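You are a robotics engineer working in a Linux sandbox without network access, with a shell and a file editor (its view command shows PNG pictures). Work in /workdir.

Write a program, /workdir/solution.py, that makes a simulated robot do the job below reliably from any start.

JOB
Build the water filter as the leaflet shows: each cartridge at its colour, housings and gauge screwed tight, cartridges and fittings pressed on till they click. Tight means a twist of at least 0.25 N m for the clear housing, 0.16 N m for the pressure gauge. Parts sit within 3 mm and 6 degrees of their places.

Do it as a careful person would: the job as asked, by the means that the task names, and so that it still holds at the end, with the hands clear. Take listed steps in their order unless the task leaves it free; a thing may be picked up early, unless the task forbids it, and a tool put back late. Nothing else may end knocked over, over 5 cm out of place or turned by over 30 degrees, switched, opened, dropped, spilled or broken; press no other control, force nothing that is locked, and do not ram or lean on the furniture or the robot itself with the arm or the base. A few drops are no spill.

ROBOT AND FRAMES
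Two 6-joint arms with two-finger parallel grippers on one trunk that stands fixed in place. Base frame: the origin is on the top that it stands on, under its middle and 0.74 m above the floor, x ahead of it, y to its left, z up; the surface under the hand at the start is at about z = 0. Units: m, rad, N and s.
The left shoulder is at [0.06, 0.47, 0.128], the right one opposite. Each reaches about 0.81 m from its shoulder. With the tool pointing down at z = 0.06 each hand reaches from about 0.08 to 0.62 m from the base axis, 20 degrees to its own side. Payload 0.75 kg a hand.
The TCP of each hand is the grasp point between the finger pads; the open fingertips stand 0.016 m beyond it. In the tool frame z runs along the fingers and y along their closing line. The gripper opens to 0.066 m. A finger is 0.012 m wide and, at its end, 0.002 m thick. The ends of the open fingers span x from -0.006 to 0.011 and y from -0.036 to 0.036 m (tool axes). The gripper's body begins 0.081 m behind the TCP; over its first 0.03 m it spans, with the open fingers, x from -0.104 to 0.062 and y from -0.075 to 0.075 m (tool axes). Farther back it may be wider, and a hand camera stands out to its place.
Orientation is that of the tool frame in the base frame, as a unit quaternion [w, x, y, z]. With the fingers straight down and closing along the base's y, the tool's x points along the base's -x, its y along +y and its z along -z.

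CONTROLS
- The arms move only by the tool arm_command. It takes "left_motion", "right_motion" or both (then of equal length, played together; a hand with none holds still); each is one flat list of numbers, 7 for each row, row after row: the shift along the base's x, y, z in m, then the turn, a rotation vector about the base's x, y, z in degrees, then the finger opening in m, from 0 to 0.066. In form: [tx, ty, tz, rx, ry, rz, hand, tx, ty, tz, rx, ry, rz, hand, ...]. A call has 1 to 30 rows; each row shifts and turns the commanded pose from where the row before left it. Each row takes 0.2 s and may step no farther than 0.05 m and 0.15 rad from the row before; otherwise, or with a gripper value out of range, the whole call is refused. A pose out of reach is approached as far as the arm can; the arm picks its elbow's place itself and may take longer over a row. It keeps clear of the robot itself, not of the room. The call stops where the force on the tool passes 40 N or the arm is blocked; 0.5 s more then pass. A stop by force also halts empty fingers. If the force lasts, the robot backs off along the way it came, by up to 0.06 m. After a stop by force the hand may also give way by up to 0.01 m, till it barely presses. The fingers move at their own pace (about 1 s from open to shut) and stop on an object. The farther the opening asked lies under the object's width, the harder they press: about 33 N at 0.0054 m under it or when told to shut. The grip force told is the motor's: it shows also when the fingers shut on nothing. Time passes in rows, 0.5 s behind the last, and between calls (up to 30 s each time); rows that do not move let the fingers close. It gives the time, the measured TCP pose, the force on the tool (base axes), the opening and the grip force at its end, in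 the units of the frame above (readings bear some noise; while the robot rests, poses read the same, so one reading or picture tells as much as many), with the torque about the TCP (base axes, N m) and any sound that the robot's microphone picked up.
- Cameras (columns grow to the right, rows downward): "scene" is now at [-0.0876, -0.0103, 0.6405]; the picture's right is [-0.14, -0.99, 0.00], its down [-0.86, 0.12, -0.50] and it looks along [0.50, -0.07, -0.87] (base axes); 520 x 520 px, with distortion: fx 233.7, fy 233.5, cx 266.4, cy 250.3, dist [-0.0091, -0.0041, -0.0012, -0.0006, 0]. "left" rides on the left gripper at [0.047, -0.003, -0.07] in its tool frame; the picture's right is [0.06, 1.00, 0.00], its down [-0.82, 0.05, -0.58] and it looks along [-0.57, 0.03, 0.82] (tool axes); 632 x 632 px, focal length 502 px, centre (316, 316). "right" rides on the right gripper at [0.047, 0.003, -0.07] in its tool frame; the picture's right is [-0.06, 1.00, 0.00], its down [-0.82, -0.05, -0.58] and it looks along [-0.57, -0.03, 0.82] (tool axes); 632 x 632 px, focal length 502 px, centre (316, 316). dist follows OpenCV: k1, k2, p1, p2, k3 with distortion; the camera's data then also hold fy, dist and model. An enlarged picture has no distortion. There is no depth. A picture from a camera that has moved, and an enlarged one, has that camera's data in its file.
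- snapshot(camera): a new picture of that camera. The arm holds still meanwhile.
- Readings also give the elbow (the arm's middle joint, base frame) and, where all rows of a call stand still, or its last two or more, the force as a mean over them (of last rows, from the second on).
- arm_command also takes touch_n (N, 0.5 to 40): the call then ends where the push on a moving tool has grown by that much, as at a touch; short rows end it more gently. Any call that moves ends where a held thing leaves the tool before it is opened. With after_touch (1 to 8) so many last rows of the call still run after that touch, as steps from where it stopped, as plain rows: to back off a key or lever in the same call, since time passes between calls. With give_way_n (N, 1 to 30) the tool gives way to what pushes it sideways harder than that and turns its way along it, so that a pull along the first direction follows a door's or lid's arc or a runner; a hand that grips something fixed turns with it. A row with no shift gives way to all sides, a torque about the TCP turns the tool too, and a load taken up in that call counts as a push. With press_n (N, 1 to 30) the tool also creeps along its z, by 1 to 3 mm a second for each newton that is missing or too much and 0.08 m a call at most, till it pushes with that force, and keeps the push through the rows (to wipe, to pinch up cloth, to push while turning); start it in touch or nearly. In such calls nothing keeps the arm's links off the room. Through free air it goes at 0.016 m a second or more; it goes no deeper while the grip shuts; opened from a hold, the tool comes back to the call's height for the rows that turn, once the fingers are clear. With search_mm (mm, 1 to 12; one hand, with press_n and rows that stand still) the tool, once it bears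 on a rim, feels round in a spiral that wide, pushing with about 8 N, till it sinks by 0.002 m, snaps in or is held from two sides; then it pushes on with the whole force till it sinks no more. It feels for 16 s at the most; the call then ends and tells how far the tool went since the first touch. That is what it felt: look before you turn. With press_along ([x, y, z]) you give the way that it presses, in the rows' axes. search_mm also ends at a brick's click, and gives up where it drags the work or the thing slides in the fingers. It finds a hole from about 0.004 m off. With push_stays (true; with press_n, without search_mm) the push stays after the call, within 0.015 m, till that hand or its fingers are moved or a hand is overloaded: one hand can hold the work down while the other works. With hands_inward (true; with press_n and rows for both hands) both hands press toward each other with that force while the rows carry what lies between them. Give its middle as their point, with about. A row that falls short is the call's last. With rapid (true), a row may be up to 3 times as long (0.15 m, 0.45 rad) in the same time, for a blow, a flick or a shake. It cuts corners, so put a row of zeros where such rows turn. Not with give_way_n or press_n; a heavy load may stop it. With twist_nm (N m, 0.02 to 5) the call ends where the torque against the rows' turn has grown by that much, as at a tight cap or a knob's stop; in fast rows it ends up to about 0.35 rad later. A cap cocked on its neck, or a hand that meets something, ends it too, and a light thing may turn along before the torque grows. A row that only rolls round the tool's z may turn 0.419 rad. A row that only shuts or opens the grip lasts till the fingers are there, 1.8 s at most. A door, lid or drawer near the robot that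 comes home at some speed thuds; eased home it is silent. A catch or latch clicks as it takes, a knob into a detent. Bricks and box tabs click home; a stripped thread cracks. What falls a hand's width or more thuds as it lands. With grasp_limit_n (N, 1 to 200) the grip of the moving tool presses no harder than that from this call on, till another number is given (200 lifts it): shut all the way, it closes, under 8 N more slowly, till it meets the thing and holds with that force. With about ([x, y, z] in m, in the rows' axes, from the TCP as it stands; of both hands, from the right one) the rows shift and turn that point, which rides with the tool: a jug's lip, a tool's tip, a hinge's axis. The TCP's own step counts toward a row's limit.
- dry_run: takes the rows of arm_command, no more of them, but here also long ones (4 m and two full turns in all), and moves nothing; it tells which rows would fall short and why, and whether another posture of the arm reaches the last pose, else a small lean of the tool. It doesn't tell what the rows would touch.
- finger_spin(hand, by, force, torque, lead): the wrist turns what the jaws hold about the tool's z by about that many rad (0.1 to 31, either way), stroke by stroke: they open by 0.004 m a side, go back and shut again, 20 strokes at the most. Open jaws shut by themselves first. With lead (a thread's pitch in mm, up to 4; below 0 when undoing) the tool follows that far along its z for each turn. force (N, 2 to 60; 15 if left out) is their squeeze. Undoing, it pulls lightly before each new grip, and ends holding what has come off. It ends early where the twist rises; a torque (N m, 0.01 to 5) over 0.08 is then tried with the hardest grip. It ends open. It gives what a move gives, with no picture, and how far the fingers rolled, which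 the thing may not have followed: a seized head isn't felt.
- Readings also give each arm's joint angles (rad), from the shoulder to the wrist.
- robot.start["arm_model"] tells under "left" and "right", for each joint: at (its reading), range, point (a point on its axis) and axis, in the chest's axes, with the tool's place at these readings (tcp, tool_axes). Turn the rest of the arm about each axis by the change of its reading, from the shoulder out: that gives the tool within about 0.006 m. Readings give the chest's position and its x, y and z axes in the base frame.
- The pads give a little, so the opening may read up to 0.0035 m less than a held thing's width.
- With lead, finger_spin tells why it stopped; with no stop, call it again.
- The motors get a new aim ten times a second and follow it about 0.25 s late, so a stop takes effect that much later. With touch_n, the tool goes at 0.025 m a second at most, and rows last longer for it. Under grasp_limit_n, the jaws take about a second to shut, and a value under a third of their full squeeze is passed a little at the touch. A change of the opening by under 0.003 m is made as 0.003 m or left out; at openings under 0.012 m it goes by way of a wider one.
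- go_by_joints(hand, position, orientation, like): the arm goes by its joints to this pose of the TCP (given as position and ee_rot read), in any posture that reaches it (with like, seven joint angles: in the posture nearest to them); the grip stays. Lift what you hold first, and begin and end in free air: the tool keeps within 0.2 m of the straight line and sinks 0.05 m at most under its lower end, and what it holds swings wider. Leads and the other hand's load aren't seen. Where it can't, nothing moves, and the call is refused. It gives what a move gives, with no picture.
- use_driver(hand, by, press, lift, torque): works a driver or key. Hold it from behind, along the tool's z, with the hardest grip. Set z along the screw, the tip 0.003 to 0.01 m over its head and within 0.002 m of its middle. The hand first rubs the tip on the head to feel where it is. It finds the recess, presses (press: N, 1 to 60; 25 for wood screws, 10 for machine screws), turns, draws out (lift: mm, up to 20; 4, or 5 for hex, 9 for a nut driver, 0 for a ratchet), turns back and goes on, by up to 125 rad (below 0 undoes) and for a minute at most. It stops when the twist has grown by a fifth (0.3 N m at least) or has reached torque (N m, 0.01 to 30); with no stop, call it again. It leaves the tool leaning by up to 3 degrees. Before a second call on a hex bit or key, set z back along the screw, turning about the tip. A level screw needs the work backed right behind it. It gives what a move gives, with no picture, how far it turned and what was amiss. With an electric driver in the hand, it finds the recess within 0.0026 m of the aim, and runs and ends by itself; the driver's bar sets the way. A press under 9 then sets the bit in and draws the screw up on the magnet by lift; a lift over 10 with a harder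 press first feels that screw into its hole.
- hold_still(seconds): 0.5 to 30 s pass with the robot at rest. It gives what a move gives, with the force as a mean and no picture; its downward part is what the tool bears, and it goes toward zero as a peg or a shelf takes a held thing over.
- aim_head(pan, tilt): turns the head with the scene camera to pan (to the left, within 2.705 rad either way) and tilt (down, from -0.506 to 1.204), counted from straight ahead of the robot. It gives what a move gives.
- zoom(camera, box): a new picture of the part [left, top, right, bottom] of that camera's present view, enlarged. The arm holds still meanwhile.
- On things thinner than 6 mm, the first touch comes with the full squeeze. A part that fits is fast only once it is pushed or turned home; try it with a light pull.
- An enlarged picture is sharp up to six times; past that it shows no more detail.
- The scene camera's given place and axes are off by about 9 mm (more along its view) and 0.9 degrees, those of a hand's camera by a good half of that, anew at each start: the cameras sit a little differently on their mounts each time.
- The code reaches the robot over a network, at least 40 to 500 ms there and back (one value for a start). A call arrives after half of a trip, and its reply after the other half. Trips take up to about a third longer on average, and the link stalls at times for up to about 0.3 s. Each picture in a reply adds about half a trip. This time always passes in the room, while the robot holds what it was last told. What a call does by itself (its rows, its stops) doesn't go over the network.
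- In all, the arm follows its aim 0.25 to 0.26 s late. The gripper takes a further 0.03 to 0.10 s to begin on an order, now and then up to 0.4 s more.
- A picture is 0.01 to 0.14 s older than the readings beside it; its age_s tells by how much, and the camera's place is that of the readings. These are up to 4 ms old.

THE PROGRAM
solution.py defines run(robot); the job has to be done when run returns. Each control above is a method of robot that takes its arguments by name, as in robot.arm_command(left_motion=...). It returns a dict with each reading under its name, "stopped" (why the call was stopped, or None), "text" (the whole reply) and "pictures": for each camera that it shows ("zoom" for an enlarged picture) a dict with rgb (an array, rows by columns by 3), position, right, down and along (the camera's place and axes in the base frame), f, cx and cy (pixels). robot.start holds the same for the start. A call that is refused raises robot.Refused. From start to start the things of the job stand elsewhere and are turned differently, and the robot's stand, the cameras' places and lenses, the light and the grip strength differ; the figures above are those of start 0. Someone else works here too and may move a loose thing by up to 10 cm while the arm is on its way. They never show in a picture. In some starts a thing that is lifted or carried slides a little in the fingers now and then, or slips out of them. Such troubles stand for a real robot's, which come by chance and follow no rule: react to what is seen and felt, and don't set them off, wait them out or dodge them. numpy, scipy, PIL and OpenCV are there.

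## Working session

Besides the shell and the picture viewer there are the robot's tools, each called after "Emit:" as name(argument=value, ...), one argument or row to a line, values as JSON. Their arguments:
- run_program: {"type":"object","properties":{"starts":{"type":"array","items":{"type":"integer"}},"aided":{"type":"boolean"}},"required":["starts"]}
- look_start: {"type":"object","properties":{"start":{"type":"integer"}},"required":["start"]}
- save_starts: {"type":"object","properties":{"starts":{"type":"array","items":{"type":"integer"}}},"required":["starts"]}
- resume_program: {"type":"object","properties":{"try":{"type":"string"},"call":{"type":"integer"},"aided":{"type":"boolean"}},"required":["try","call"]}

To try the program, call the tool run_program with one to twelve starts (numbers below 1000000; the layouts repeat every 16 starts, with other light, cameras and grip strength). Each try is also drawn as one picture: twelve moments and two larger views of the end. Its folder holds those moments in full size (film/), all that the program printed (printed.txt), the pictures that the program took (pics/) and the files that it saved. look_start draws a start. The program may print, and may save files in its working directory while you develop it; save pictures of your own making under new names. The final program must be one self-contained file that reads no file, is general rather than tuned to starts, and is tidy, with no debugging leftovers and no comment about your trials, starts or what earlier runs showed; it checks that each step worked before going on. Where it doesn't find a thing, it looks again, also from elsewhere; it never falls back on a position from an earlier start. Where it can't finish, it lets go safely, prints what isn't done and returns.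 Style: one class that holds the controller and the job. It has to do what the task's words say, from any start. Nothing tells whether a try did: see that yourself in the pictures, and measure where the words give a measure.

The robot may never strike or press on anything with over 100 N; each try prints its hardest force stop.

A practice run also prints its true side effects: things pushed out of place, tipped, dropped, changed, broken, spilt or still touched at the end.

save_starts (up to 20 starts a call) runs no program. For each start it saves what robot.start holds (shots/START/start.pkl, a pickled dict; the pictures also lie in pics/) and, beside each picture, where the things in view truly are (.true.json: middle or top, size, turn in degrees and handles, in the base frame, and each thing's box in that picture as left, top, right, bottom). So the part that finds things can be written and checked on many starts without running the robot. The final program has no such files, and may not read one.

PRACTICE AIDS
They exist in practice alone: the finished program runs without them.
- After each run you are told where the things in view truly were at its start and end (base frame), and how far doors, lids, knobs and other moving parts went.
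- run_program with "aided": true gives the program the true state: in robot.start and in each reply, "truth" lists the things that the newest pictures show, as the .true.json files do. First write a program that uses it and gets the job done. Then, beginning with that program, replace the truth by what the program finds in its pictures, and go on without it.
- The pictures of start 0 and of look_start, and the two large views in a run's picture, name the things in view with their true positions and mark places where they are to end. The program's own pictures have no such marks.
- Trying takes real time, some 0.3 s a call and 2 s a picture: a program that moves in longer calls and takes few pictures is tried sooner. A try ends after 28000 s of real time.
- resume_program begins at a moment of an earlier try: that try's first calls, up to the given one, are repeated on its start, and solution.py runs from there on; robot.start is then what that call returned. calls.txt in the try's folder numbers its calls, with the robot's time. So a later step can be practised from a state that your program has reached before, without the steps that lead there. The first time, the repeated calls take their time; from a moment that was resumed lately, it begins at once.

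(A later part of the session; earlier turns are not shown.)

```bash
cd /workdir; cat src/g_job.py
```

```text
    # ------------------------------------------------------------ handling

    def close_in(self, arm, start, goal):
        """Goes from start to goal in ever slower stages; gives the error that is left."""
        way = forward(arm, joint_path(arm, inverse(arm, start), [goal], 0.001))
        self.move(arm, way[len(way) // 8], way[-min(17, len(way) // 2)])
        self.move(arm, way[-5], step=0.006)
        return self.settle(arm, goal, aside=0.0015)

    def approach(self, arm, part, grasp, start, opening):
        """Brings the open fingers round a part by sight; grasp and start are tool poses in the part's frame."""
        arm.opening = opening
        for _ in range(3):
            self.travel(arm, drawn_in(arm, part.T @ start))
            before = origin(part.T)
            self.locate(self.look(arm), part)
            if norm(origin(part.T) - before) < 0.008:
                break
        if norm(self.close_in(arm, drawn_in(arm, part.T @ start), part.T @ grasp)) > 0.005:
            arm.shunned.append(part.T @ grasp)
            self.move(arm, drawn_in(arm, part.T @ start))
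            raise Setback(f'the fingers did not get round the {part.kind}')

    def holds(self, arm, width):
        return -0.005 < self.width(arm) - width < 0.004 and self.width(arm) > 0.003

    def check_grip(self, arm):
        if not self.holds(arm, arm.grip.width):
            raise Setback(f'the {arm.load.kind} is not in the fingers')

    def take(self, arm, part, grip):
        self.approach(arm, part, grip.T, backed(grip.T, grip.standoff), grip.opening)
        self.fingers(arm, 0)
        arm.load, arm.grip, arm.source, arm.hold = part, grip, part.T, inv(self.tool(arm)) @ part.T
        arm.hold[1, 3] = inv(grip.T)[1, 3]
        self.vantages = []
        self.check_grip(arm)

    def carry(self, arm, target, height):
        """Brings the load to this height over the target and looks at it there; gives the view."""
        for _ in range(3):
            self.travel(arm, drawn_in(arm, shifted(target, height * Z) @ inv(arm.hold)))
            view, expected = self.look(arm), place(self.tool(arm) @ arm.hold, arm.load.model.skin)
            self.check_hold(arm, view)
            if norm(place(arm.load.T, arm.load.model.skin) - expected, axis=1).max() < 0.007:
                break
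        return view

    def lower(self, arm, target, height, **tolerances):
        """Lowers the load till its foot is at this height over the target; gives the error that is left."""
        goal = shifted(target, height * Z) @ inv(arm.hold)
        if self.tool(arm)[2, 3] > goal[2, 3] + 0.007:
            self.move(arm, shifted(goal, 0.004 * Z), step=0.006)
        return self.settle(arm, goal, **tolerances)

    def withdraw(self, arm, start, distance):
        """Lifts the load, or draws the empty hand back along its fingers, slowly till it has come free."""
        way = Z if arm.load else -start[:3, 2]
        for _ in range(4):
            self.move(arm, drawn_in(arm, shifted(start, 0.015 * way)), step=0.006)
            if (origin(self.tool(arm)) - origin(start)) @ way > 0.009:
                break
        if distance:
            self.move(arm, drawn_in(arm, shifted(start, distance * way)))

    def release(self, arm):
        part, grasp = arm.load, self.tool(arm)
        part.T, arm.load = grasp @ arm.hold, None
        self.fingers(arm, arm.grip.opening)
        self.withdraw(arm, grasp, arm.grip.standoff)

    def set_down(self, arm, target):
        """Sets the load down from over the target."""
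        part = arm.load
        self.lower(arm, target, 0.005, aside=0.004, upright=0.002)
        self.press(arm, 1.5)
        self.release(arm)
        part.T = shifted(target, (part.T - target)[:3, 3] * [1, 1, 0])

    def lay_down(self, arm, target):
        """Lifts the load, turns it as the target has it and leaves it there, to be looked for anew."""
        part, lift = arm.load, 0.025 + 0.3 * arm.load.model.height
        self.withdraw(arm, self.tool(arm), lift)
        self.travel(arm, drawn_in(arm, shifted(target, lift * Z) @ inv(arm.hold)))
        self.set_down(arm, target)
        self.lose(part)

    # ------------------------------------------------------------ mounting

    def mount(self, arm, seat, target):
        """Sets the load on its seat and lets go of it."""
        part, on_base = arm.load, inv(self.base) @ target
        for spiral in (3, 4, 5):
            view = self.carry(arm, self.base @ on_base, seat.entry + HOVER + 0.022 * (seat.kind == 'ring'))
            target = self.base_in(view) @ on_base
            try:
                if self.insert(arm, seat, target, spiral):
                    part.seat = seat
            finally:
                if not part.seat:
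                    depth = seat.entry - (inv(target) @ self.tool(arm) @ arm.hold)[2, 3]
                    self.withdraw(arm, self.tool(arm), max(depth, 0) + HOVER)
            if part.seat:
                self.release(arm)
                self.judge(arm, part)
                return
        raise Setback(f'the {seat.kind} does not go onto its seat')

    def insert(self, arm, seat, target, spiral):
        """Lowers the load onto its guide and presses it home unless it has a thread; tells whether it went on."""
        self.lower(arm, target, seat.entry + 0.003, aside=0.0008)
        self.check_grip(arm)
        if seat.kind == 'ring':
            self.lower(arm, target, seat.entry + 0.0005, aside=0.0004, tries=4)
            return True
        if seat.kind == 'housing':
            if self.lower(arm, target, seat.entry - 0.012, aside=0.003, upright=0.004, tries=2)[2] > 0.006:
                self.press(arm, 6, search_mm=6)
            if self.lower(arm, target, 0.018, upright=0.002)[2] > 0.008:
                return False
            self.press(arm, 3)
            return True
        for feel in ({}, {'search_mm': spiral}):
            self.press(arm, 5, **feel)
            if not self.clicked:
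                self.check_hold(arm, self.look(arm))
            if self.clicked or (inv(target) @ arm.load.T)[2, 3] < min(seat.entry, 0.014) - 0.0025:
                if not self.clicked and seat.kind not in THREADS:
                    self.press(arm, PUSH)
                return True
        return False

    def judge(self, arm, part):
        """Looks at a part on its seat and notes whether it is finished."""
        part.fast |= self.clicked
        T = self.inspect(arm, part)
        if part.kind == 'ring':
            part.done = T[2, 3] < 0.002 and lean(T) < rad(4)
        else:
            part.fast |= part.pushes > 2 and T[2, 3] < 0.003
            aligned = part.model.round or abs(heading(T[:3, 0])) < rad(min(3.5 + part.pushes, 5.5))
            part.done = part.fast and aligned and T[2, 3] < 0.004
        if part.done:
            part.T = spun(self.base @ part.seat.T, heading(T[:3, 0]))

    def stroke_ring(self, part):
        """Strokes a ring that hangs askew on its socket outward and down by its high side."""
        axis, opening = part.T[:3, 2], 0.048
        arm, goal = self.plan_push(part, origin(self.base @ part.seat.T) + 0.007 * Z, opening,
                                   12 * np.cos(YAWS - heading(axis)) ** 2)
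        out = goal[:3, 1] * -np.sign(goal[:3, 1] @ axis)
        touch = origin(part.T) + 0.0245 * (out - out @ axis * axis) + 0.006 * axis
        first = shifted(goal, touch + 0.003 * Z - place(goal, FINGERTIPS)[0] - (opening / 2 + 0.001) * out)
        self.reach_down(arm, first, opening)
        rim = shifted(goal, min(0.018, first[2, 3] - goal[2, 3] - 0.007) * Z + 0.001 * out)
        self.move(arm, shifted(first, -0.004 * Z), rim, step=0.003)
        self.settle(arm, goal, aside=0.002, upright=0.002, tries=3)
        self.withdraw(arm, goal, 0.06)
        self.judge(arm, part)

    def push_home(self, part):
        """Pushes a part down its seat with the fingertips."""
        arm, goal = self.plan_push(part, origin(part.T) + (part.model.height + 0.002) * Z, 0.004)
        self.reach_down(arm, goal, 0.004)
        self.press(arm, FINGERTIP_PUSH, sway=0.005)
        part.pushes += 1
        self.withdraw(arm, goal, 0.05)
        self.fingers(arm, part.model.opening)
        self.judge(arm, part)

    def align(self, part):
        """Grips a fitting on its seat, turns it the right way, and beyond if a click holds it, and presses it home."""
        costs = np.array([part.model.costs + self.grasp_costs(arm, part, part.T, 0) for arm in self.arms])
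        if np.isinf(costs.min()):
            raise Setback(f'no hand can take hold of the {part.kind}')
        side, grip, yaw = np.unravel_index(costs.argmin(), costs.shape)
        arm = self.arms[side]
        self.take(arm, part, grip_of(part.model, grip, yaw))
        for share in (3 if part.fast else 1, 1, 1, 1):
            part.T = self.tool(arm) @ arm.hold
            error = heading((inv(self.base @ part.seat.T) @ part.T)[:3, 0])
            if abs(error) > rad(1):
                self.move(arm, spun(part.T, -np.clip(share * error, -0.4, 0.4)) @ inv(arm.hold), step=0.006)
        self.press(arm, PUSH)
        part.pushes += 1
        self.release(arm)
        self.judge(arm, part)

    def reach_down(self, arm, goal, opening):
        start, arm.opening = drawn_in(arm, backed(goal, 0.04)), opening
        self.travel(arm, start)
        self.close_in(arm, start, goal)

    def screw(self, part):
        """Turns a part down its thread, stroke by stroke, till the twist asked for is reached."""
        arm, grasp, start = self.plan_turning(part)
        on_rim = (inv(self.base @ part.seat.T) @ part.T)[2, 3] > 0.011
        self.approach(arm, part, grasp, start, part.model.opening)
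        if on_rim:
            self.fingers(arm, 0)
            self.press(arm, 6, search_mm=3)
        self.fingers(arm, part.model.width + SLACK)
        for _ in range(6):
            self.roll(arm, -STROKE - arm.side * self.joints(arm)[5], twist_nm=0.3)
            self.fingers(arm, 0)
            gripped = self.holds(arm, part.model.width)
            stopped = gripped and self.roll(arm, STROKE - 0.1 - arm.side * self.joints(arm)[5], step=0.09, twist_nm=0.2)
            part.fast = bool(stopped) and self.tighten(arm, THREADS[part.kind].twist)
            self.fingers(arm, part.model.width + SLACK)
            if stopped or not gripped:
                self.move(arm, part.T @ grasp)
            if part.fast or not gripped:
                break
        self.move(arm, part.T @ grasp)
        self.fingers(arm, part.model.opening)
        self.move(arm, drawn_in(arm, part.T @ start))
        self.judge(arm, part)

    def tighten(self, arm, twist):
        """Turns on in small steps; tells whether the wrist comes to bear this twist."""
        for _ in range(9):
            self.roll(arm, 0.025)
            if self.twist(arm) > twist:
                return True
        return False

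    # ------------------------------------------------------------ the job

    def advance(self, seat):
        """Does the next thing that the seat needs."""
        self.clicked = False
        self.follow_base()
        if not self.occupant(seat):
            self.survey(seat.kind)
        part = self.occupant(seat)
        if part:
            finish = {'gauge': self.screw, 'housing': self.screw, 'ring': self.stroke_ring,
                      'elbow': self.align, 'spout': self.align}
            finish.get(part.kind, self.push_home)(part)
            return
        plan = self.plan(seat)
        self.take(plan.arm, plan.part, plan.grip)
        if lean(plan.part.T) > rad(15):
            self.lay_down(plan.arm, plan.target)
            return
        self.withdraw(plan.arm, self.tool(plan.arm), 0)
        if plan.seat:
            self.mount(plan.arm, seat, plan.target)
        else:
            self.carry(plan.arm, plan.target, HOVER)
            self.set_down(plan.arm, plan.target)

    def filled(self, seat):
        return any(part.seat is seat and part.done for part in self.parts)

    def free_hands(self):
        """Puts back whatever a hand still holds."""
        for arm in self.arms:
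            part = arm.load
            if part and not part.seat and self.width(arm) > 0.003:
                self.lay_down(arm, arm.source)
            elif part:
                self.release(arm)
                if not part.seat:
                    self.lose(part)

    def prepare(self):
        for arm in self.arms:
            self.move(arm, shifted(self.tool(arm), max(0.26 - self.tool(arm)[2, 3], 0) * Z), self.parking(arm))
            arm.parked = True
        self.find_base()
        self.detect([self.scene_view(box) for box in self.tiles])
        for arm in self.arms:
            self.calibrate(arm)
            self.park_all()
        self.parts = []
        self.survey(*PARTS)

    def ordered_steps(self):
        """The leaflet's steps; of like parts, the hardest to reach comes first, while it has no neighbours."""
        def nearness(seat):
            return -min(norm(origin(self.base @ seat.T) - origin(arm.stand)) for arm in self.arms)

        return [seat for _, like in itertools.groupby(STEPS, lambda seat: seat.kind)
                for seat in sorted(like, key=nearness)]

    def assemble(self):
        """Works on the first unfinished step till none is left. After too many tries a part that is on its seat
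        is left as it is, while an empty seat ends the work."""
        steps = self.ordered_steps()
        tries = [0] * len(steps)
        while due := [i for i, seat in enumerate(steps) if not self.filled(seat)
                      and (tries[i] < PATIENCE or not self.occupant(seat))]:
            if tries[due[0]] == PATIENCE:
                return
            tries[due[0]] += 1
            try:
                self.free_hands()
                self.advance(steps[due[0]])
            except Setback as setback:
                print(f'{steps[due[0]].kind}: {setback}')

    def build(self):
        try:
            self.prepare()
            self.assemble()
        except Setback as setback:
            print(setback)
        for _ in range(3):
            with suppress(Setback):
                self.free_hands()
                self.park_all()
        left = [seat.kind for seat in STEPS if not self.filled(seat)]
        print('Not done: ' + ', '.join(left) if left else 'The filter is built.')


def run(robot):
    FilterBuilder(robot).build()
```

```bash
cd /workdir; grep -h -o "heard: [^|]*" runs/046_*/trace.txt | sort | uniq -c; cat src/a_geometry.py src/b_models.py
```

```text
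      1 heard: pop
     71 heard: snap
"""Builds the three-stage water filter with both arms.

The head camera finds the base and the parts, and each arm calibrates itself against the base with its hand
camera. Every part is then looked at closely, gripped, looked at again in the fingers, mounted and checked.
"""
import itertools
import re
from contextlib import suppress
from types import SimpleNamespace

import cv2
import numpy as np
from scipy.ndimage import map_coordinates, maximum_filter
from scipy.optimize import least_squares
from scipy.spatial.transform import Rotation

rad, norm = np.radians, np.linalg.norm
X, Y, Z = np.eye(3)


# ---------------------------------------------------------------- geometry (poses are 4 x 4, or stacks of them)

def turn(vector):
    return Rotation.from_rotvec(np.reshape(vector, (-1, 3))).as_matrix().reshape(np.shape(vector) + (3,))


def about(axis, angle):
    return turn(np.multiply.outer(angle, axis))


def pose(position=(0, 0, 0), axes=np.eye(3)):
    T = np.zeros(np.broadcast_shapes(np.shape(position)[:-1], axes.shape[:-2]) + (4, 4))
    T[..., :3, :3], T[..., :3, 3], T[..., 3, 3] = axes, position, 1
    return T


def origin(T):
    return T[..., :3, 3]


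def inv(T):
    return np.linalg.inv(T)


def place(T, points):
    """Points of a frame in the frame's parent."""
    return points @ np.swapaxes(T[..., :3, :3], -1, -2) + T[..., None, :3, 3]


def shifted(T, shift):
    return pose(origin(T) + shift, T[..., :3, :3])


def spun(T, angle):
    return T @ pose(axes=about(Z, angle))


def nudged(T, steps, frame=None):
    """T shifted and turned by each row of steps, in this frame or else in the parent's axes at T's origin."""
    frame, steps = pose(origin(T)) if frame is None else frame, np.asarray(steps, float)
    return frame @ pose(steps[..., :3], turn(steps[..., 3:])) @ (inv(frame) @ T)


def heading(vector):
    return np.arctan2(vector[..., 1], vector[..., 0])


def lean(T):
    return np.arccos(np.clip(T[..., 2, 2], -1, 1))


def ramp(value, low, high):
    return np.clip((value - low) / (high - low), 0, 1)


def circle(radius, z=0.0, count=8):
    a = np.arange(count) * 2 * np.pi / count
    return np.c_[radius * np.cos(a), radius * np.sin(a), np.full(count, z)]


def grid(*axes):
    return np.stack(np.meshgrid(*axes, indexing='ij'), -1).reshape(-1, len(axes)).astype(float)


# A shape is an array of cone frustums, one a row: end a, end b, radius at a, radius at b, bore.

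def lathe(*sections, at=(0, 0), bore=0):
    """Upright frustums from (z0, z1, r0[, r1]) in mm."""
    return np.array([[*at, s[0], *at, s[1], s[2], s[-1], bore] for s in sections]) / 1000


def pipe(points, radius):
    """Cylinders along a line of points in mm."""
    return np.array([[*a, *b, radius, radius, 0] for a, b in zip(points, points[1:])]) / 1000


def moved(T, shape):
    return np.c_[place(T, shape[:, :3]), place(T, shape[:, 3:6]), shape[:, 6:]]


def skin(frustum, density=1):
    """Points on the side of a frustum."""
    a, b, (ra, rb, _) = frustum.reshape(3, 3)
    out = circle(1, count=density * int(np.clip(600 * ra, 6, 16))) @ np.linalg.svd([b - a])[2][[1, 2, 0]]
    return np.linspace(a + ra * out, b + rb * out, 2 + int(norm(b - a) / 0.025)).reshape(-1, 3)


def gap_to_shape(points, shape):
    """Signed distance from each point to the shape."""
    length = norm(shape[:, 3:6] - shape[:, :3], axis=1)
    d = points[..., None, :] - shape[:, :3]
    along = np.einsum('...ij,ij->...i', d, shape[:, 3:6] - shape[:, :3]) / length
    off = np.sqrt(np.maximum(np.einsum('...i,...i', d, d) - along ** 2, 0))
    side = off - shape[:, 6] - (shape[:, 7] - shape[:, 6]) * np.clip(along / length, 0, 1)
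    side = np.maximum(side, np.where(shape[:, 8] > 0, shape[:, 8] - off, -1))
    end = np.maximum(-along, along - length)
    return (np.hypot(np.maximum(side, 0), np.maximum(end, 0)) + np.minimum(np.maximum(side, end), 0)).min(-1)


def gap_to_box(points, T, half):
    """Signed distance from each point to a box that stands on the frame T."""
    d = abs(place(inv(T), points) - half * Z) - half
    return norm(np.maximum(d, 0), axis=-1) + np.minimum(d.max(-1), 0)


# ---------------------------------------------------------------- the arms

UPPER_ARM, CRANK, FOREARM, WRIST = np.hypot(0.06, 0.3), np.arctan2(0.06, 0.3), 0.3, 0.1997
REACH = 0.599
LIMITS = rad([[-150, -95, 5, -110, 12, -166], [150, 66, 165, 110, 121, 166]])
PLAY = rad([0.11, 0.66, 0.25, 0.1, 0.12, 0.09])
WIDEST, TIP, PAD = 0.066, 0.016, 0.003
FINGERTIPS, CAMERA, CAMERA_AXIS = np.array([[PAD, 0, TIP], [0.047, 0, -0.07], [-0.57, 0, 0.82]])


def elbow_of(arm, q):
    R = arm.stand[:3, :3] @ about(Z, arm.side * q[..., 0]) @ about(Y, q[..., 1] + CRANK)
    return origin(arm.stand) + UPPER_ARM * R[..., 2]


def forward(arm, q):
    forearm = arm.stand[:3, :3] @ about(Z, arm.side * q[..., 0]) @ about(Y, q[..., 1] + q[..., 2])
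    R = forearm @ about(Z, arm.side * q[..., 3]) @ about(Y, q[..., 4]) @ about(Z, arm.side * q[..., 5])
    return pose(elbow_of(arm, q) + FOREARM * forearm[..., 2] + WRIST * R[..., 2], R)


def wrist_of(T):
    return origin(T) - WRIST * T[..., :3, 2]


def inverse(arm, T):
    T = inv(arm.stand) @ T
    w = wrist_of(T)
    bend = np.arccos(np.clip(((w * w).sum(-1) - UPPER_ARM ** 2 - FOREARM ** 2) / (2 * UPPER_ARM * FOREARM), -1, 0.9995))
    rise = (np.arctan2(norm(w[..., :2], axis=-1), w[..., 2])
            - np.arctan2(FOREARM * np.sin(bend), UPPER_ARM + FOREARM * np.cos(bend)))
    M = np.swapaxes(about(Z, heading(w)) @ about(Y, rise + bend), -1, -2) @ T[..., :3, :3]
    return np.stack([arm.side * heading(w), rise - CRANK, bend + CRANK, arm.side * heading(M[..., 2]),
                     lean(M), arm.side * np.arctan2(M[..., 2, 1], -M[..., 2, 0])], -1)


def stretch(arm, T):
    return norm(wrist_of(T) - origin(arm.stand), axis=-1)


def reaches(arm, T):
    q = inverse(arm, T)
    return (stretch(arm, T) <= REACH) & ((q >= LIMITS[0]) & (q <= LIMITS[1])).all(-1)


def drawn_in(arm, T):
    """The tool pose leaned as far as the wrist's range demands, and moved level toward the shoulder into reach."""
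    T = pose(origin(T), forward(arm, np.minimum(inverse(arm, T), [4, 4, 4, 4, LIMITS[1, 4] - 0.01, 4]))[:3, :3])
    w = wrist_of(T) - origin(arm.stand)
    room = np.sqrt(max((REACH - 0.001) ** 2 - w[2] ** 2, 0.01))
    return shifted(T, w * [1, 1, 0] * min(room / norm(w[:2]) - 1, 0))


def joint_path(arm, q, goals, step):
    """Joint angles from q on, along straight lines of the TCP through the goals."""
    path = np.array([q])
    for goal in goals:
        q, end = path[-1], inverse(arm, goal)
        start = origin(forward(arm, q))
        count = int(np.ceil(max(norm(origin(goal) - start) / step, abs(end - q).max() / min(6 * step, 0.13), 1e-3)))
        axes = forward(arm, np.linspace(q, end, count + 1))[:, :3, :3]
        path = np.vstack([path, inverse(arm, pose(np.linspace(start, origin(goal), count + 1), axes))[1:]])
    return path


def rows_through(aims, step):
    """Rows of shifts and turns through these poses, no longer than about step, that slow down at the end."""
    turns = Rotation.from_matrix(aims[1:, :3, :3] @ inv(aims[:-1, :3, :3])).as_rotvec()
    legs = np.c_[np.diff(origin(aims), axis=0), turns]
    counts = np.maximum(norm(legs[:, :3], axis=1) / (1.2 * step), norm(legs[:, 3:], axis=1) / min(7 * step, 0.148))
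    counts = np.ceil(counts + 1e-9).astype(int)
    rows = np.repeat(legs * [1, 1, 1, *np.degrees([1, 1, 1])] / counts[:, None], counts, 0)
    while norm(rows[-1, :3]) > 0.1 * step + 0.0005:
        rows = np.vstack([rows[:-1], np.outer([0.6, 0.4], rows[-1])])
    return rows


def tool_pose(position, yaw, tilt=0.0):
    """Fingers down, closing across yaw, their tips leaning toward yaw by tilt."""
    return pose(position, about(Z, yaw) @ about(Y, np.pi - tilt))


def backed(T, distance):
    return shifted(T, -np.asarray(distance)[..., None] * T[..., :3, 2])


def bearing(arm, position):
    return heading(position - origin(arm.stand))


def finger_points(opening, side, spacing=15):
    """Points on one finger, in the tool frame."""
    back = np.linspace(-16, 75, 1 + int(91 / spacing))
    width = np.interp(back, [-16, 0, 20, 45, 55], [7, 12, 18, 26, 20])
    faces = zip(np.interp(back, [0, 55], [0, 6]), np.interp(back, [-16, 0, 20, 40, 55], [3, 9, 19, 27, 30]))
    return np.array([[x * w + 2.5 * (b < 10), side * (500 * opening + y), -b] for b, w, face in zip(back, width, faces)
                     for x in np.linspace(-1, 1, int(45 / spacing)) for y in face]) / 1000


PALM = np.vstack([grid([-22, 0, 22], np.linspace(-76, 76, 9), [-75]), grid([-22, 22], [-76, -38, 38, 76], [-100]),
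                  grid([-35, 35], [-20, 0, 20], [-75]), grid([40, 62], [-12, 12], [-70, -95]),
                  grid([-110, -85, -60], [-30, 0, 30], [-95, -140]),
                  circle(35, -130), circle(35, -170), circle(35, -210)]) / 1000


def hand_points(opening, spacing=15):
    return np.vstack([finger_points(opening, 1, spacing), finger_points(opening, -1, spacing), PALM])


# ---------------------------------------------------------------- the parts (mm; z up from each one's foot)

YAWS = rad(np.arange(0, 360, 15))
RIGHTING_TILTS = rad([0, 15, -15, 30, -30, 38, -38, 45, -45, 52])
TILTS = rad([0, 8, -8, 16, -16, 24, -24, 32, -32, 45, -45])


def model(shape, marks, rims=None, lines=np.zeros((0, 6)), fallen=(), flat=False):
    """Marks are (colour, weight, points), and fallen has those that count once the thing has toppled;
    rims tell which ends of each frustum show as an edge; a flat thing shows its silhouette alone."""
    marks, fallen = ([(tint, weight, np.array(points) / 1000) for tint, weight, points in some]
                     for some in (marks, fallen))
    return SimpleNamespace(shape=shape, lines=lines, rims=rims or [(1, 1)] * len(shape), flat=flat,
                           marks=marks, fallen=fallen, skin=np.vstack([lines[:, :3], *map(skin, shape)]))


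def part_model(shape, marks, rims, width, grips, steepest, waist, rests, wall=0, bored=False, faceted=False, **looks):
    """A part and its grasps, by grip and yaw. A grip is (height of the pads, height of the fingertips' lowest corner);
    width is what the fingers close on, at the wall's radius if they pinch one; steepest is their tilt in mounting.
    Once it has fallen it rests at one of the (lean, roll) and is taken by its waist.
    The ends of a bored part differ by a hole alone; a faceted one is best gripped across its flats."""
    part = model(shape, marks, rims, **looks)
    part.waist, part.bored = waist / 1000, bored
    rests = pose(axes=np.array([about(Y, tilt) @ about(Z, roll) for tilt, roll in rad([(0, 0), *rests])]))
    points = place(rests, part.skin)
    part.rests = shifted(rests, -np.c_[(points.min(1) + points.max(1))[:, :2] / 2, points[..., 2].min(1)])
    upright = ~shape[:, [0, 1, 3, 4]].any(1)
    part.core = model(shape[upright], marks, list(itertools.compress(rims, upright)), **looks)
    part.round, part.height = upright.all(), part.skin[:, 2].max()
    part.radius = max(part.height / 2, 0.024)
    part.width, part.steepest = width / 1000, rad(steepest)
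    part.opening = min(part.width + (0.014 if wall else 0.024), WIDEST)

    ranks, pads, tips, walls, part.tilts = np.array(
        [(rank, *grip, side, tilt) for rank, grip in enumerate(np.array(grips) / 1000)
         for side in sorted({wall / 1000, -wall / 1000}) for tilt in TILTS]).T
    depth = (pads - tips - 0.007 * abs(np.sin(part.tilts))) / np.cos(part.tilts)
    pinch = np.c_[0 * pads, walls, pads]
    held = backed(tool_pose(pinch, 0, part.tilts), TIP - np.clip(depth, 0.001, 0.02)) @ pose(-PAD * X)
    part.grasps = spun(np.eye(4), YAWS) @ held[:, None]
    top = -(place(inv(held), part.skin)[..., 2]).min(1)
    part.standoffs = np.maximum(top + TIP + 0.022, 0.05)

    shut, wide = hand_points(part.width, 9), hand_points(part.opening, 9)
    probes = np.vstack([shut[shut[:, 2] < -0.004], *[wide - back * Z for back in (0.0, 0.015, 0.03, 0.045)]])
    probes = place(part.grasps[:, :1] if part.round else part.grasps, probes)
    gaps = np.array([gap_to_shape(probes, frustum[None]).min(-1) for frustum in shape])
    brushing = ramp(gaps[~upright].min(0, initial=1), 0.005, 0)
    eye = origin(part.grasps @ pose(CAMERA))
    beside = eye * [1, 1, 0] * (shape[:, 6].max() + 0.004) / norm(eye[..., :2], axis=-1, keepdims=True)
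    blind = ramp(gap_to_shape(np.linspace(beside, eye, 40), shape).min(0), 0.003, 0)
    blind += 4 * ramp(gap_to_shape(eye, shape), 0.045, 0.03) * (not part.round)
    tilts = np.degrees(part.tilts)[:, None]
    cornered = faceted * (YAWS % np.pi > 0.1)
    costs = (tilts / 16) ** 2 + 0.1 * (tilts < 0) + 0.5 * ranks[:, None] + 3 * brushing + 5 * blind + 3 * cornered
    part.costs = np.where(gaps.min(0) > 0.0005, costs, np.inf)
    return part


def grip_of(part, index, yaw):
    return SimpleNamespace(T=part.grasps[index, yaw], width=part.width, opening=part.opening,
                           standoff=part.standoffs[index])


def fallen_grips(part, T):
    """Grips from above of a fallen part by its waist, with the fingertips clear of the floor."""
    waist, points = place(T, part.waist * Z)[0], place(T, part.skin)
    body = points[abs(part.skin[:, 2] - part.waist) < 0.026] - waist
    upended = T[2, 2] < -0.9
    for yaw, tilt in grid(YAWS[::2], RIGHTING_TILTS):
        tool = tool_pose(waist, yaw + heading(T[:3, 0 if upended else 2]), tilt)
        oblique = abs(np.sin(2 * yaw)) * (not (upended and part.round))
        low, high = np.quantile(body @ tool[:3, 1], [0, 1])
        width, opening = high - low, min(high - low + 0.016, WIDEST)
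        tool = tool @ pose([-PAD, (low + high) / 2, 0.009 - TIP])
        lowest = place(tool, hand_points(width)[:-len(PALM)])[:, 2].min()
        tool = inv(T) @ shifted(tool, max(points[:, 2].min() + 0.003 - lowest, 0) * Z)
        probes = np.vstack([hand_points(width + 0.004, 9),
                            *[hand_points(opening, 9) - back * Z for back in (0.015, 0.03, 0.045)]])
        if width < WIDEST - 0.008 and gap_to_shape(place(tool, probes), part.shape).min() > 0:
            standoff = max(TIP + 0.022 - place(inv(tool), part.skin)[:, 2].min(), 0.05)
            yield SimpleNamespace(T=tool, width=width, opening=opening, standoff=standoff, cost=tilt ** 2 + 8 * oblique)


def axis_points(*heights):
    return [(0, 0, z) for z in heights]


def edge_line(corners, spacing):
    """Points and directions along a line of corners; such an edge shows to an eye on the left of its direction."""
    corners = np.array(corners) / 1000
    return np.array([[*a + (b - a) * t, *(b - a) / norm(b - a)] for a, b in zip(corners, corners[1:])
                     for t in np.linspace(0, 1, int(1000 * norm(b - a) / spacing))[1:-1]])


def border(x, y, z):
    return [(x, y, z), (-x, y, z), (-x, -y, z), (x, -y, z), (x, y, z)]


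def cartridge(tint):
    return part_model(lathe((0, 86.2, 18), (86.2, 88, 18, 16.4)),
                      [(tint, 1, axis_points(10, 25, 40, 55)), (tint, 1, circle(11, 88)), (tint, -1, circle(25, 88))],
                      [(1, 0), (1, 1)], width=36, grips=[(52, 40), (72, 60)], steepest=17,
                      waist=52, rests=[(90, 0), (65, 0)], bored=True,
                      fallen=[(tint, 1, axis_points(8, 26, 44, 62, 80))])


NECK = [(x, 0, z) for x, z in [(0, 34.4), (0, 110), (2.5, 120), (7.5, 127.5), (15.5, 133), (25, 136), (36, 136.8),
                               (47, 135), (56.5, 128.5), (62, 118.5), (63, 108), (63, 98)]]
PARTS = {
    'housing': part_model(
        lathe((0, 18.5, 27.5), (18.5, 110.5, 26.4), (110.5, 124.5, 27.5), (124.5, 128, 27.5, 24.6)),
        [('grey', 1, circle(18, 128)), ('white', 0.5, circle(18, 128)), ('white', -0.7, circle(45, 128))],
        [(1, 1), (0, 0), (1, 1), (0, 1)], width=54, grips=[(116, 104), (92, 80)], steepest=25,
        waist=92, rests=[(90, 0)],
        fallen=[('grey', 1, axis_points(30, 60, 90, 120)), ('white', 1, axis_points(114, 124))]),
    'green cartridge': cartridge('green'),
    'black cartridge': cartridge('black'),
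    'ring': part_model(
        lathe((0, 6, 28.45), bore=22.05), [('red', 1, circle(25.5, 4, 16)), ('red', -1, circle(10, 4))],
        [(1, 1)], width=6.2, grips=[(3, 0.8)], steepest=33, waist=3, rests=[], wall=25.3),
    'knob': part_model(
        lathe((0, 13, 11.5), (13, 24.5, 16.9), (24.5, 27, 16.9, 15)),
        [('blue', 1, circle(11, 27)), ('blue', -1, circle(26, 22))],
        [(1, 0), (1, 0), (1, 1)], width=33, grips=[(19, 10)], steepest=25,
        waist=19, rests=[(66, 0), (90, 0), (180, 0)], bored=True, flat=True,
        fallen=[('blue', 1, [*circle(9, 2), *circle(14, 20)])]),
    'wheel': part_model(
        lathe((0, 11.7, 15), (11.7, 13, 15, 13.9)), [('yellow', 1, circle(7, 13)), ('yellow', -1, circle(23, 10))],
        [(1, 0), (1, 1)], width=30, grips=[(8, 3)], steepest=17,
        waist=6.5, rests=[(90, 0), (180, 0)], bored=True, fallen=[('yellow', 1, circle(10, 6.5))]),
    'gauge': part_model(
        lathe((0, 14, 10.5), (14, 32, 20), (32, 34, 20, 17.3)),
        [('white', 1, circle(10, 34)), ('white', -1, circle(23, 34))],
        [(1, 0), (1, 0), (1, 1)], width=40, grips=[(24, 14)], steepest=9,
        waist=23, rests=[(56, 0), (90, 0), (180, 0)],
        fallen=[('odd', 1, circle(15, 22)), ('yellow', 0.5, circle(7, 2))]),
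    'white cartridge': cartridge('white'),
    'elbow': part_model(
        np.vstack([lathe((0, 15, 12.5), (15, 31.7, 10.6), (31.7, 35.8, 10.6, 6.5)),
                   pipe([(5, 0, 25), (23.8, 0, 25)], 8.6), pipe([(23.8, 0, 25), (27.8, 0, 25)], 6.8)]),
        [('grey', 1, circle(6, 34)), ('grey', 0.5, axis_points(8, 20)), ('grey', -1, circle(38, 20))],
        [(1, 1), (0, 0), (1, 1), (0, 1), (0, 1)], width=25, grips=[(11, 4)], steepest=17, faceted=True,
        waist=25, rests=[(97, 80), (97, -80), (180, 0)],
        fallen=[('grey', 1, [*circle(8, 8), *circle(6, 25)]), ('blue', 0.5, [(26, 0, 25)])]),
    'spout': part_model(
        np.vstack([lathe((0, 28.7, 16), (28.7, 34.4, 16, 11)), pipe(NECK, 4)]),
        [('grey', 1, circle(13.5, 31.5)), ('grey', 1, NECK[4:9]), ('grey', -0.5, circle(26, 30))],
        [(1, 0), (1, 1)] + [(0, 0)] * 11, width=8, grips=[(88, 72)], steepest=9,
        waist=17, rests=grid([74, 97, 111], [85, -85]),
        fallen=[('odd', 1, [*axis_points(4, 10, 16, 22, 28, 45, 56, 67, 78, 89, 100), *NECK]),
                ('odd', -0.6, [*grid([-16, 16], [0], [50, 75, 100]), (32, 0, 120), (46, 0, 105), (32, 0, 152)])]),
}

# The base: half the size of its plate in m, and its sockets and studs (x, y, radius, top) in mm.
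PLATE = np.array([0.07, 0.19, 0.0165])
SOCKETS = [(20, 82), (20, 0), (20, -82)]
STUDS = {'gauge': (-38, 152, 4.1, 44.8), 'elbow': (35, 158, 4.7, 45.5), 'wheel': (-46, 0, 3, 39.3),
         'knob': (-38, -152, 3.9, 45.5), 'spout': (35, -158, 5.8, 45.7)}
BASE = model(
    np.vstack([lathe((33, 52, 21.7), (52, 53, 21.7, 20.9), (53, 68.2, 5), at=at) for at in SOCKETS]
              + [lathe((33, top, radius), at=(x, y)) for x, y, radius, top in STUDS.values()]),
    [('white', 1, [(x, y + d, 53) for x, y in SOCKETS for d in (-13, 13)]),
     ('grey', 2, grid([-55, 0, 55], [-175, -120, -41, 41, 120, 175], [33])),
     ('grey', -1, [*grid([-100, 110], [-150, -50, 50, 150], [0]), *grid([-30, 30], [-225, 225], [0])])],
    rims=[(1, 0), (1, 0), (0, 1)] * 3 + [(0, 1)] * 5,
    lines=np.vstack([edge_line(border(69.1, 189.1, 30.5), 8), edge_line(border(69.4, 189.5, 1.9)[::-1], 8)]))

# The open fingers in the tool frame, by the edges that they show to the hand's camera.
FINGER = np.array([(13.63, 47.39, -12), (8.56, 33.1, 16.26), (-1.64, 32.93, 15.84), (-15.01, 36.68, -20)])
FINGERS = model(np.zeros((0, 9)),
                [('black', 1, grid([0, 5], [-35, 35], [0, 10])), ('black', -1, grid([0, 5], [-29, 29], [8, 14]))],
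                lines=np.vstack([edge_line(FINGER[::way] * [1, side, 1], 1.8) for side in (-1, 1) for way in (-1, 1)]))

# The leaflet, from the right end of its lower edge, leans back against the window sill.
LEAFLET_WIDTH, LEAFLET_SLOPE, SILL = 0.42, 0.72, 0.17
LEAFLET = model(np.zeros((0, 9)), [('grey', 2, grid([4, 12], np.arange(15, 380, 20), [4])),
                                   ('wood', 2, grid([-5, -12], np.arange(15, 380, 20), [0])),
                                   ('grey', 1, grid(np.arange(20, 160, 20), [6, 14], [0])),
                                   ('wood', 1, grid(np.arange(20, 160, 20), [-6, -14], [0]))])


def seat(kind, at, home, entry, yaw=0):
    """A place on the base: the height of the part's foot when it is home, and when it first meets its guide."""
    T = spun(pose(np.array([*at[:2], home]) / 1000), rad(yaw))
    return SimpleNamespace(kind=kind, T=T, entry=(entry - home) / 1000)


def new_part(kind, T, seat=None):
    return SimpleNamespace(kind=kind, model=PARTS[kind], T=T, seat=seat, pushes=0, fast=False, done=False)


STEPS = ([seat(kind, STUDS[kind], 33, STUDS[kind][3]) for kind in ('gauge', 'knob', 'wheel')]
         + [seat('elbow', STUDS['elbow'], 33, STUDS['elbow'][3], yaw=90)]
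         + [seat('ring', at, 33, 53) for at in SOCKETS]
         + [seat(colour + ' cartridge', at, 53, 68.2) for colour, at in zip(('white', 'black', 'green'), SOCKETS)]
         + [seat('housing', at, 39, 141) for at in SOCKETS]
         + [seat('spout', STUDS['spout'], 33, STUDS['spout'][3], yaw=-90)])
# The twist to reach, with room for the wrist's friction, and the heights of the fingertips for turning.
THREADS = {'gauge': SimpleNamespace(twist=0.36, tips=[0.014]),
           'housing': SimpleNamespace(twist=0.5, tips=[0.104, 0.09, 0.078, 0.066])}

# The robot's own head mast and shoulders, and a map of the top.
MAST = np.vstack([lathe((0, 75, 52)), pipe([(0, 0, 60), (-30, 0, 260), (-80, 0, 600)], 42)])
TURRET = lathe((-128, -108, 110), (-108, 90, 70))
SPOTS = grid(np.arange(-0.03, 0.7, 0.005), np.arange(-0.56, 0.56, 0.005), [0]).reshape(146, -1, 3)
BENCH = 0.52                    # farther right of the base than this lie the things of another job
REST_HEIGHT = 0.012             # of the rest that the rings lie on
CHAMFER = 0.001                 # of the rings' edges
HOVER = 0.016                   # the height at which a load is looked at over its guide
SLACK = 0.01                    # by which the fingers open between two strokes of screwing
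STROKE = rad(162)               # how far the wrist rolls either way
PUSH, FINGERTIP_PUSH = 25, 30   # N
RELAY_COST = 3                  # of setting a part down to take it anew
PATIENCE = 20                   # tries at one seat
```

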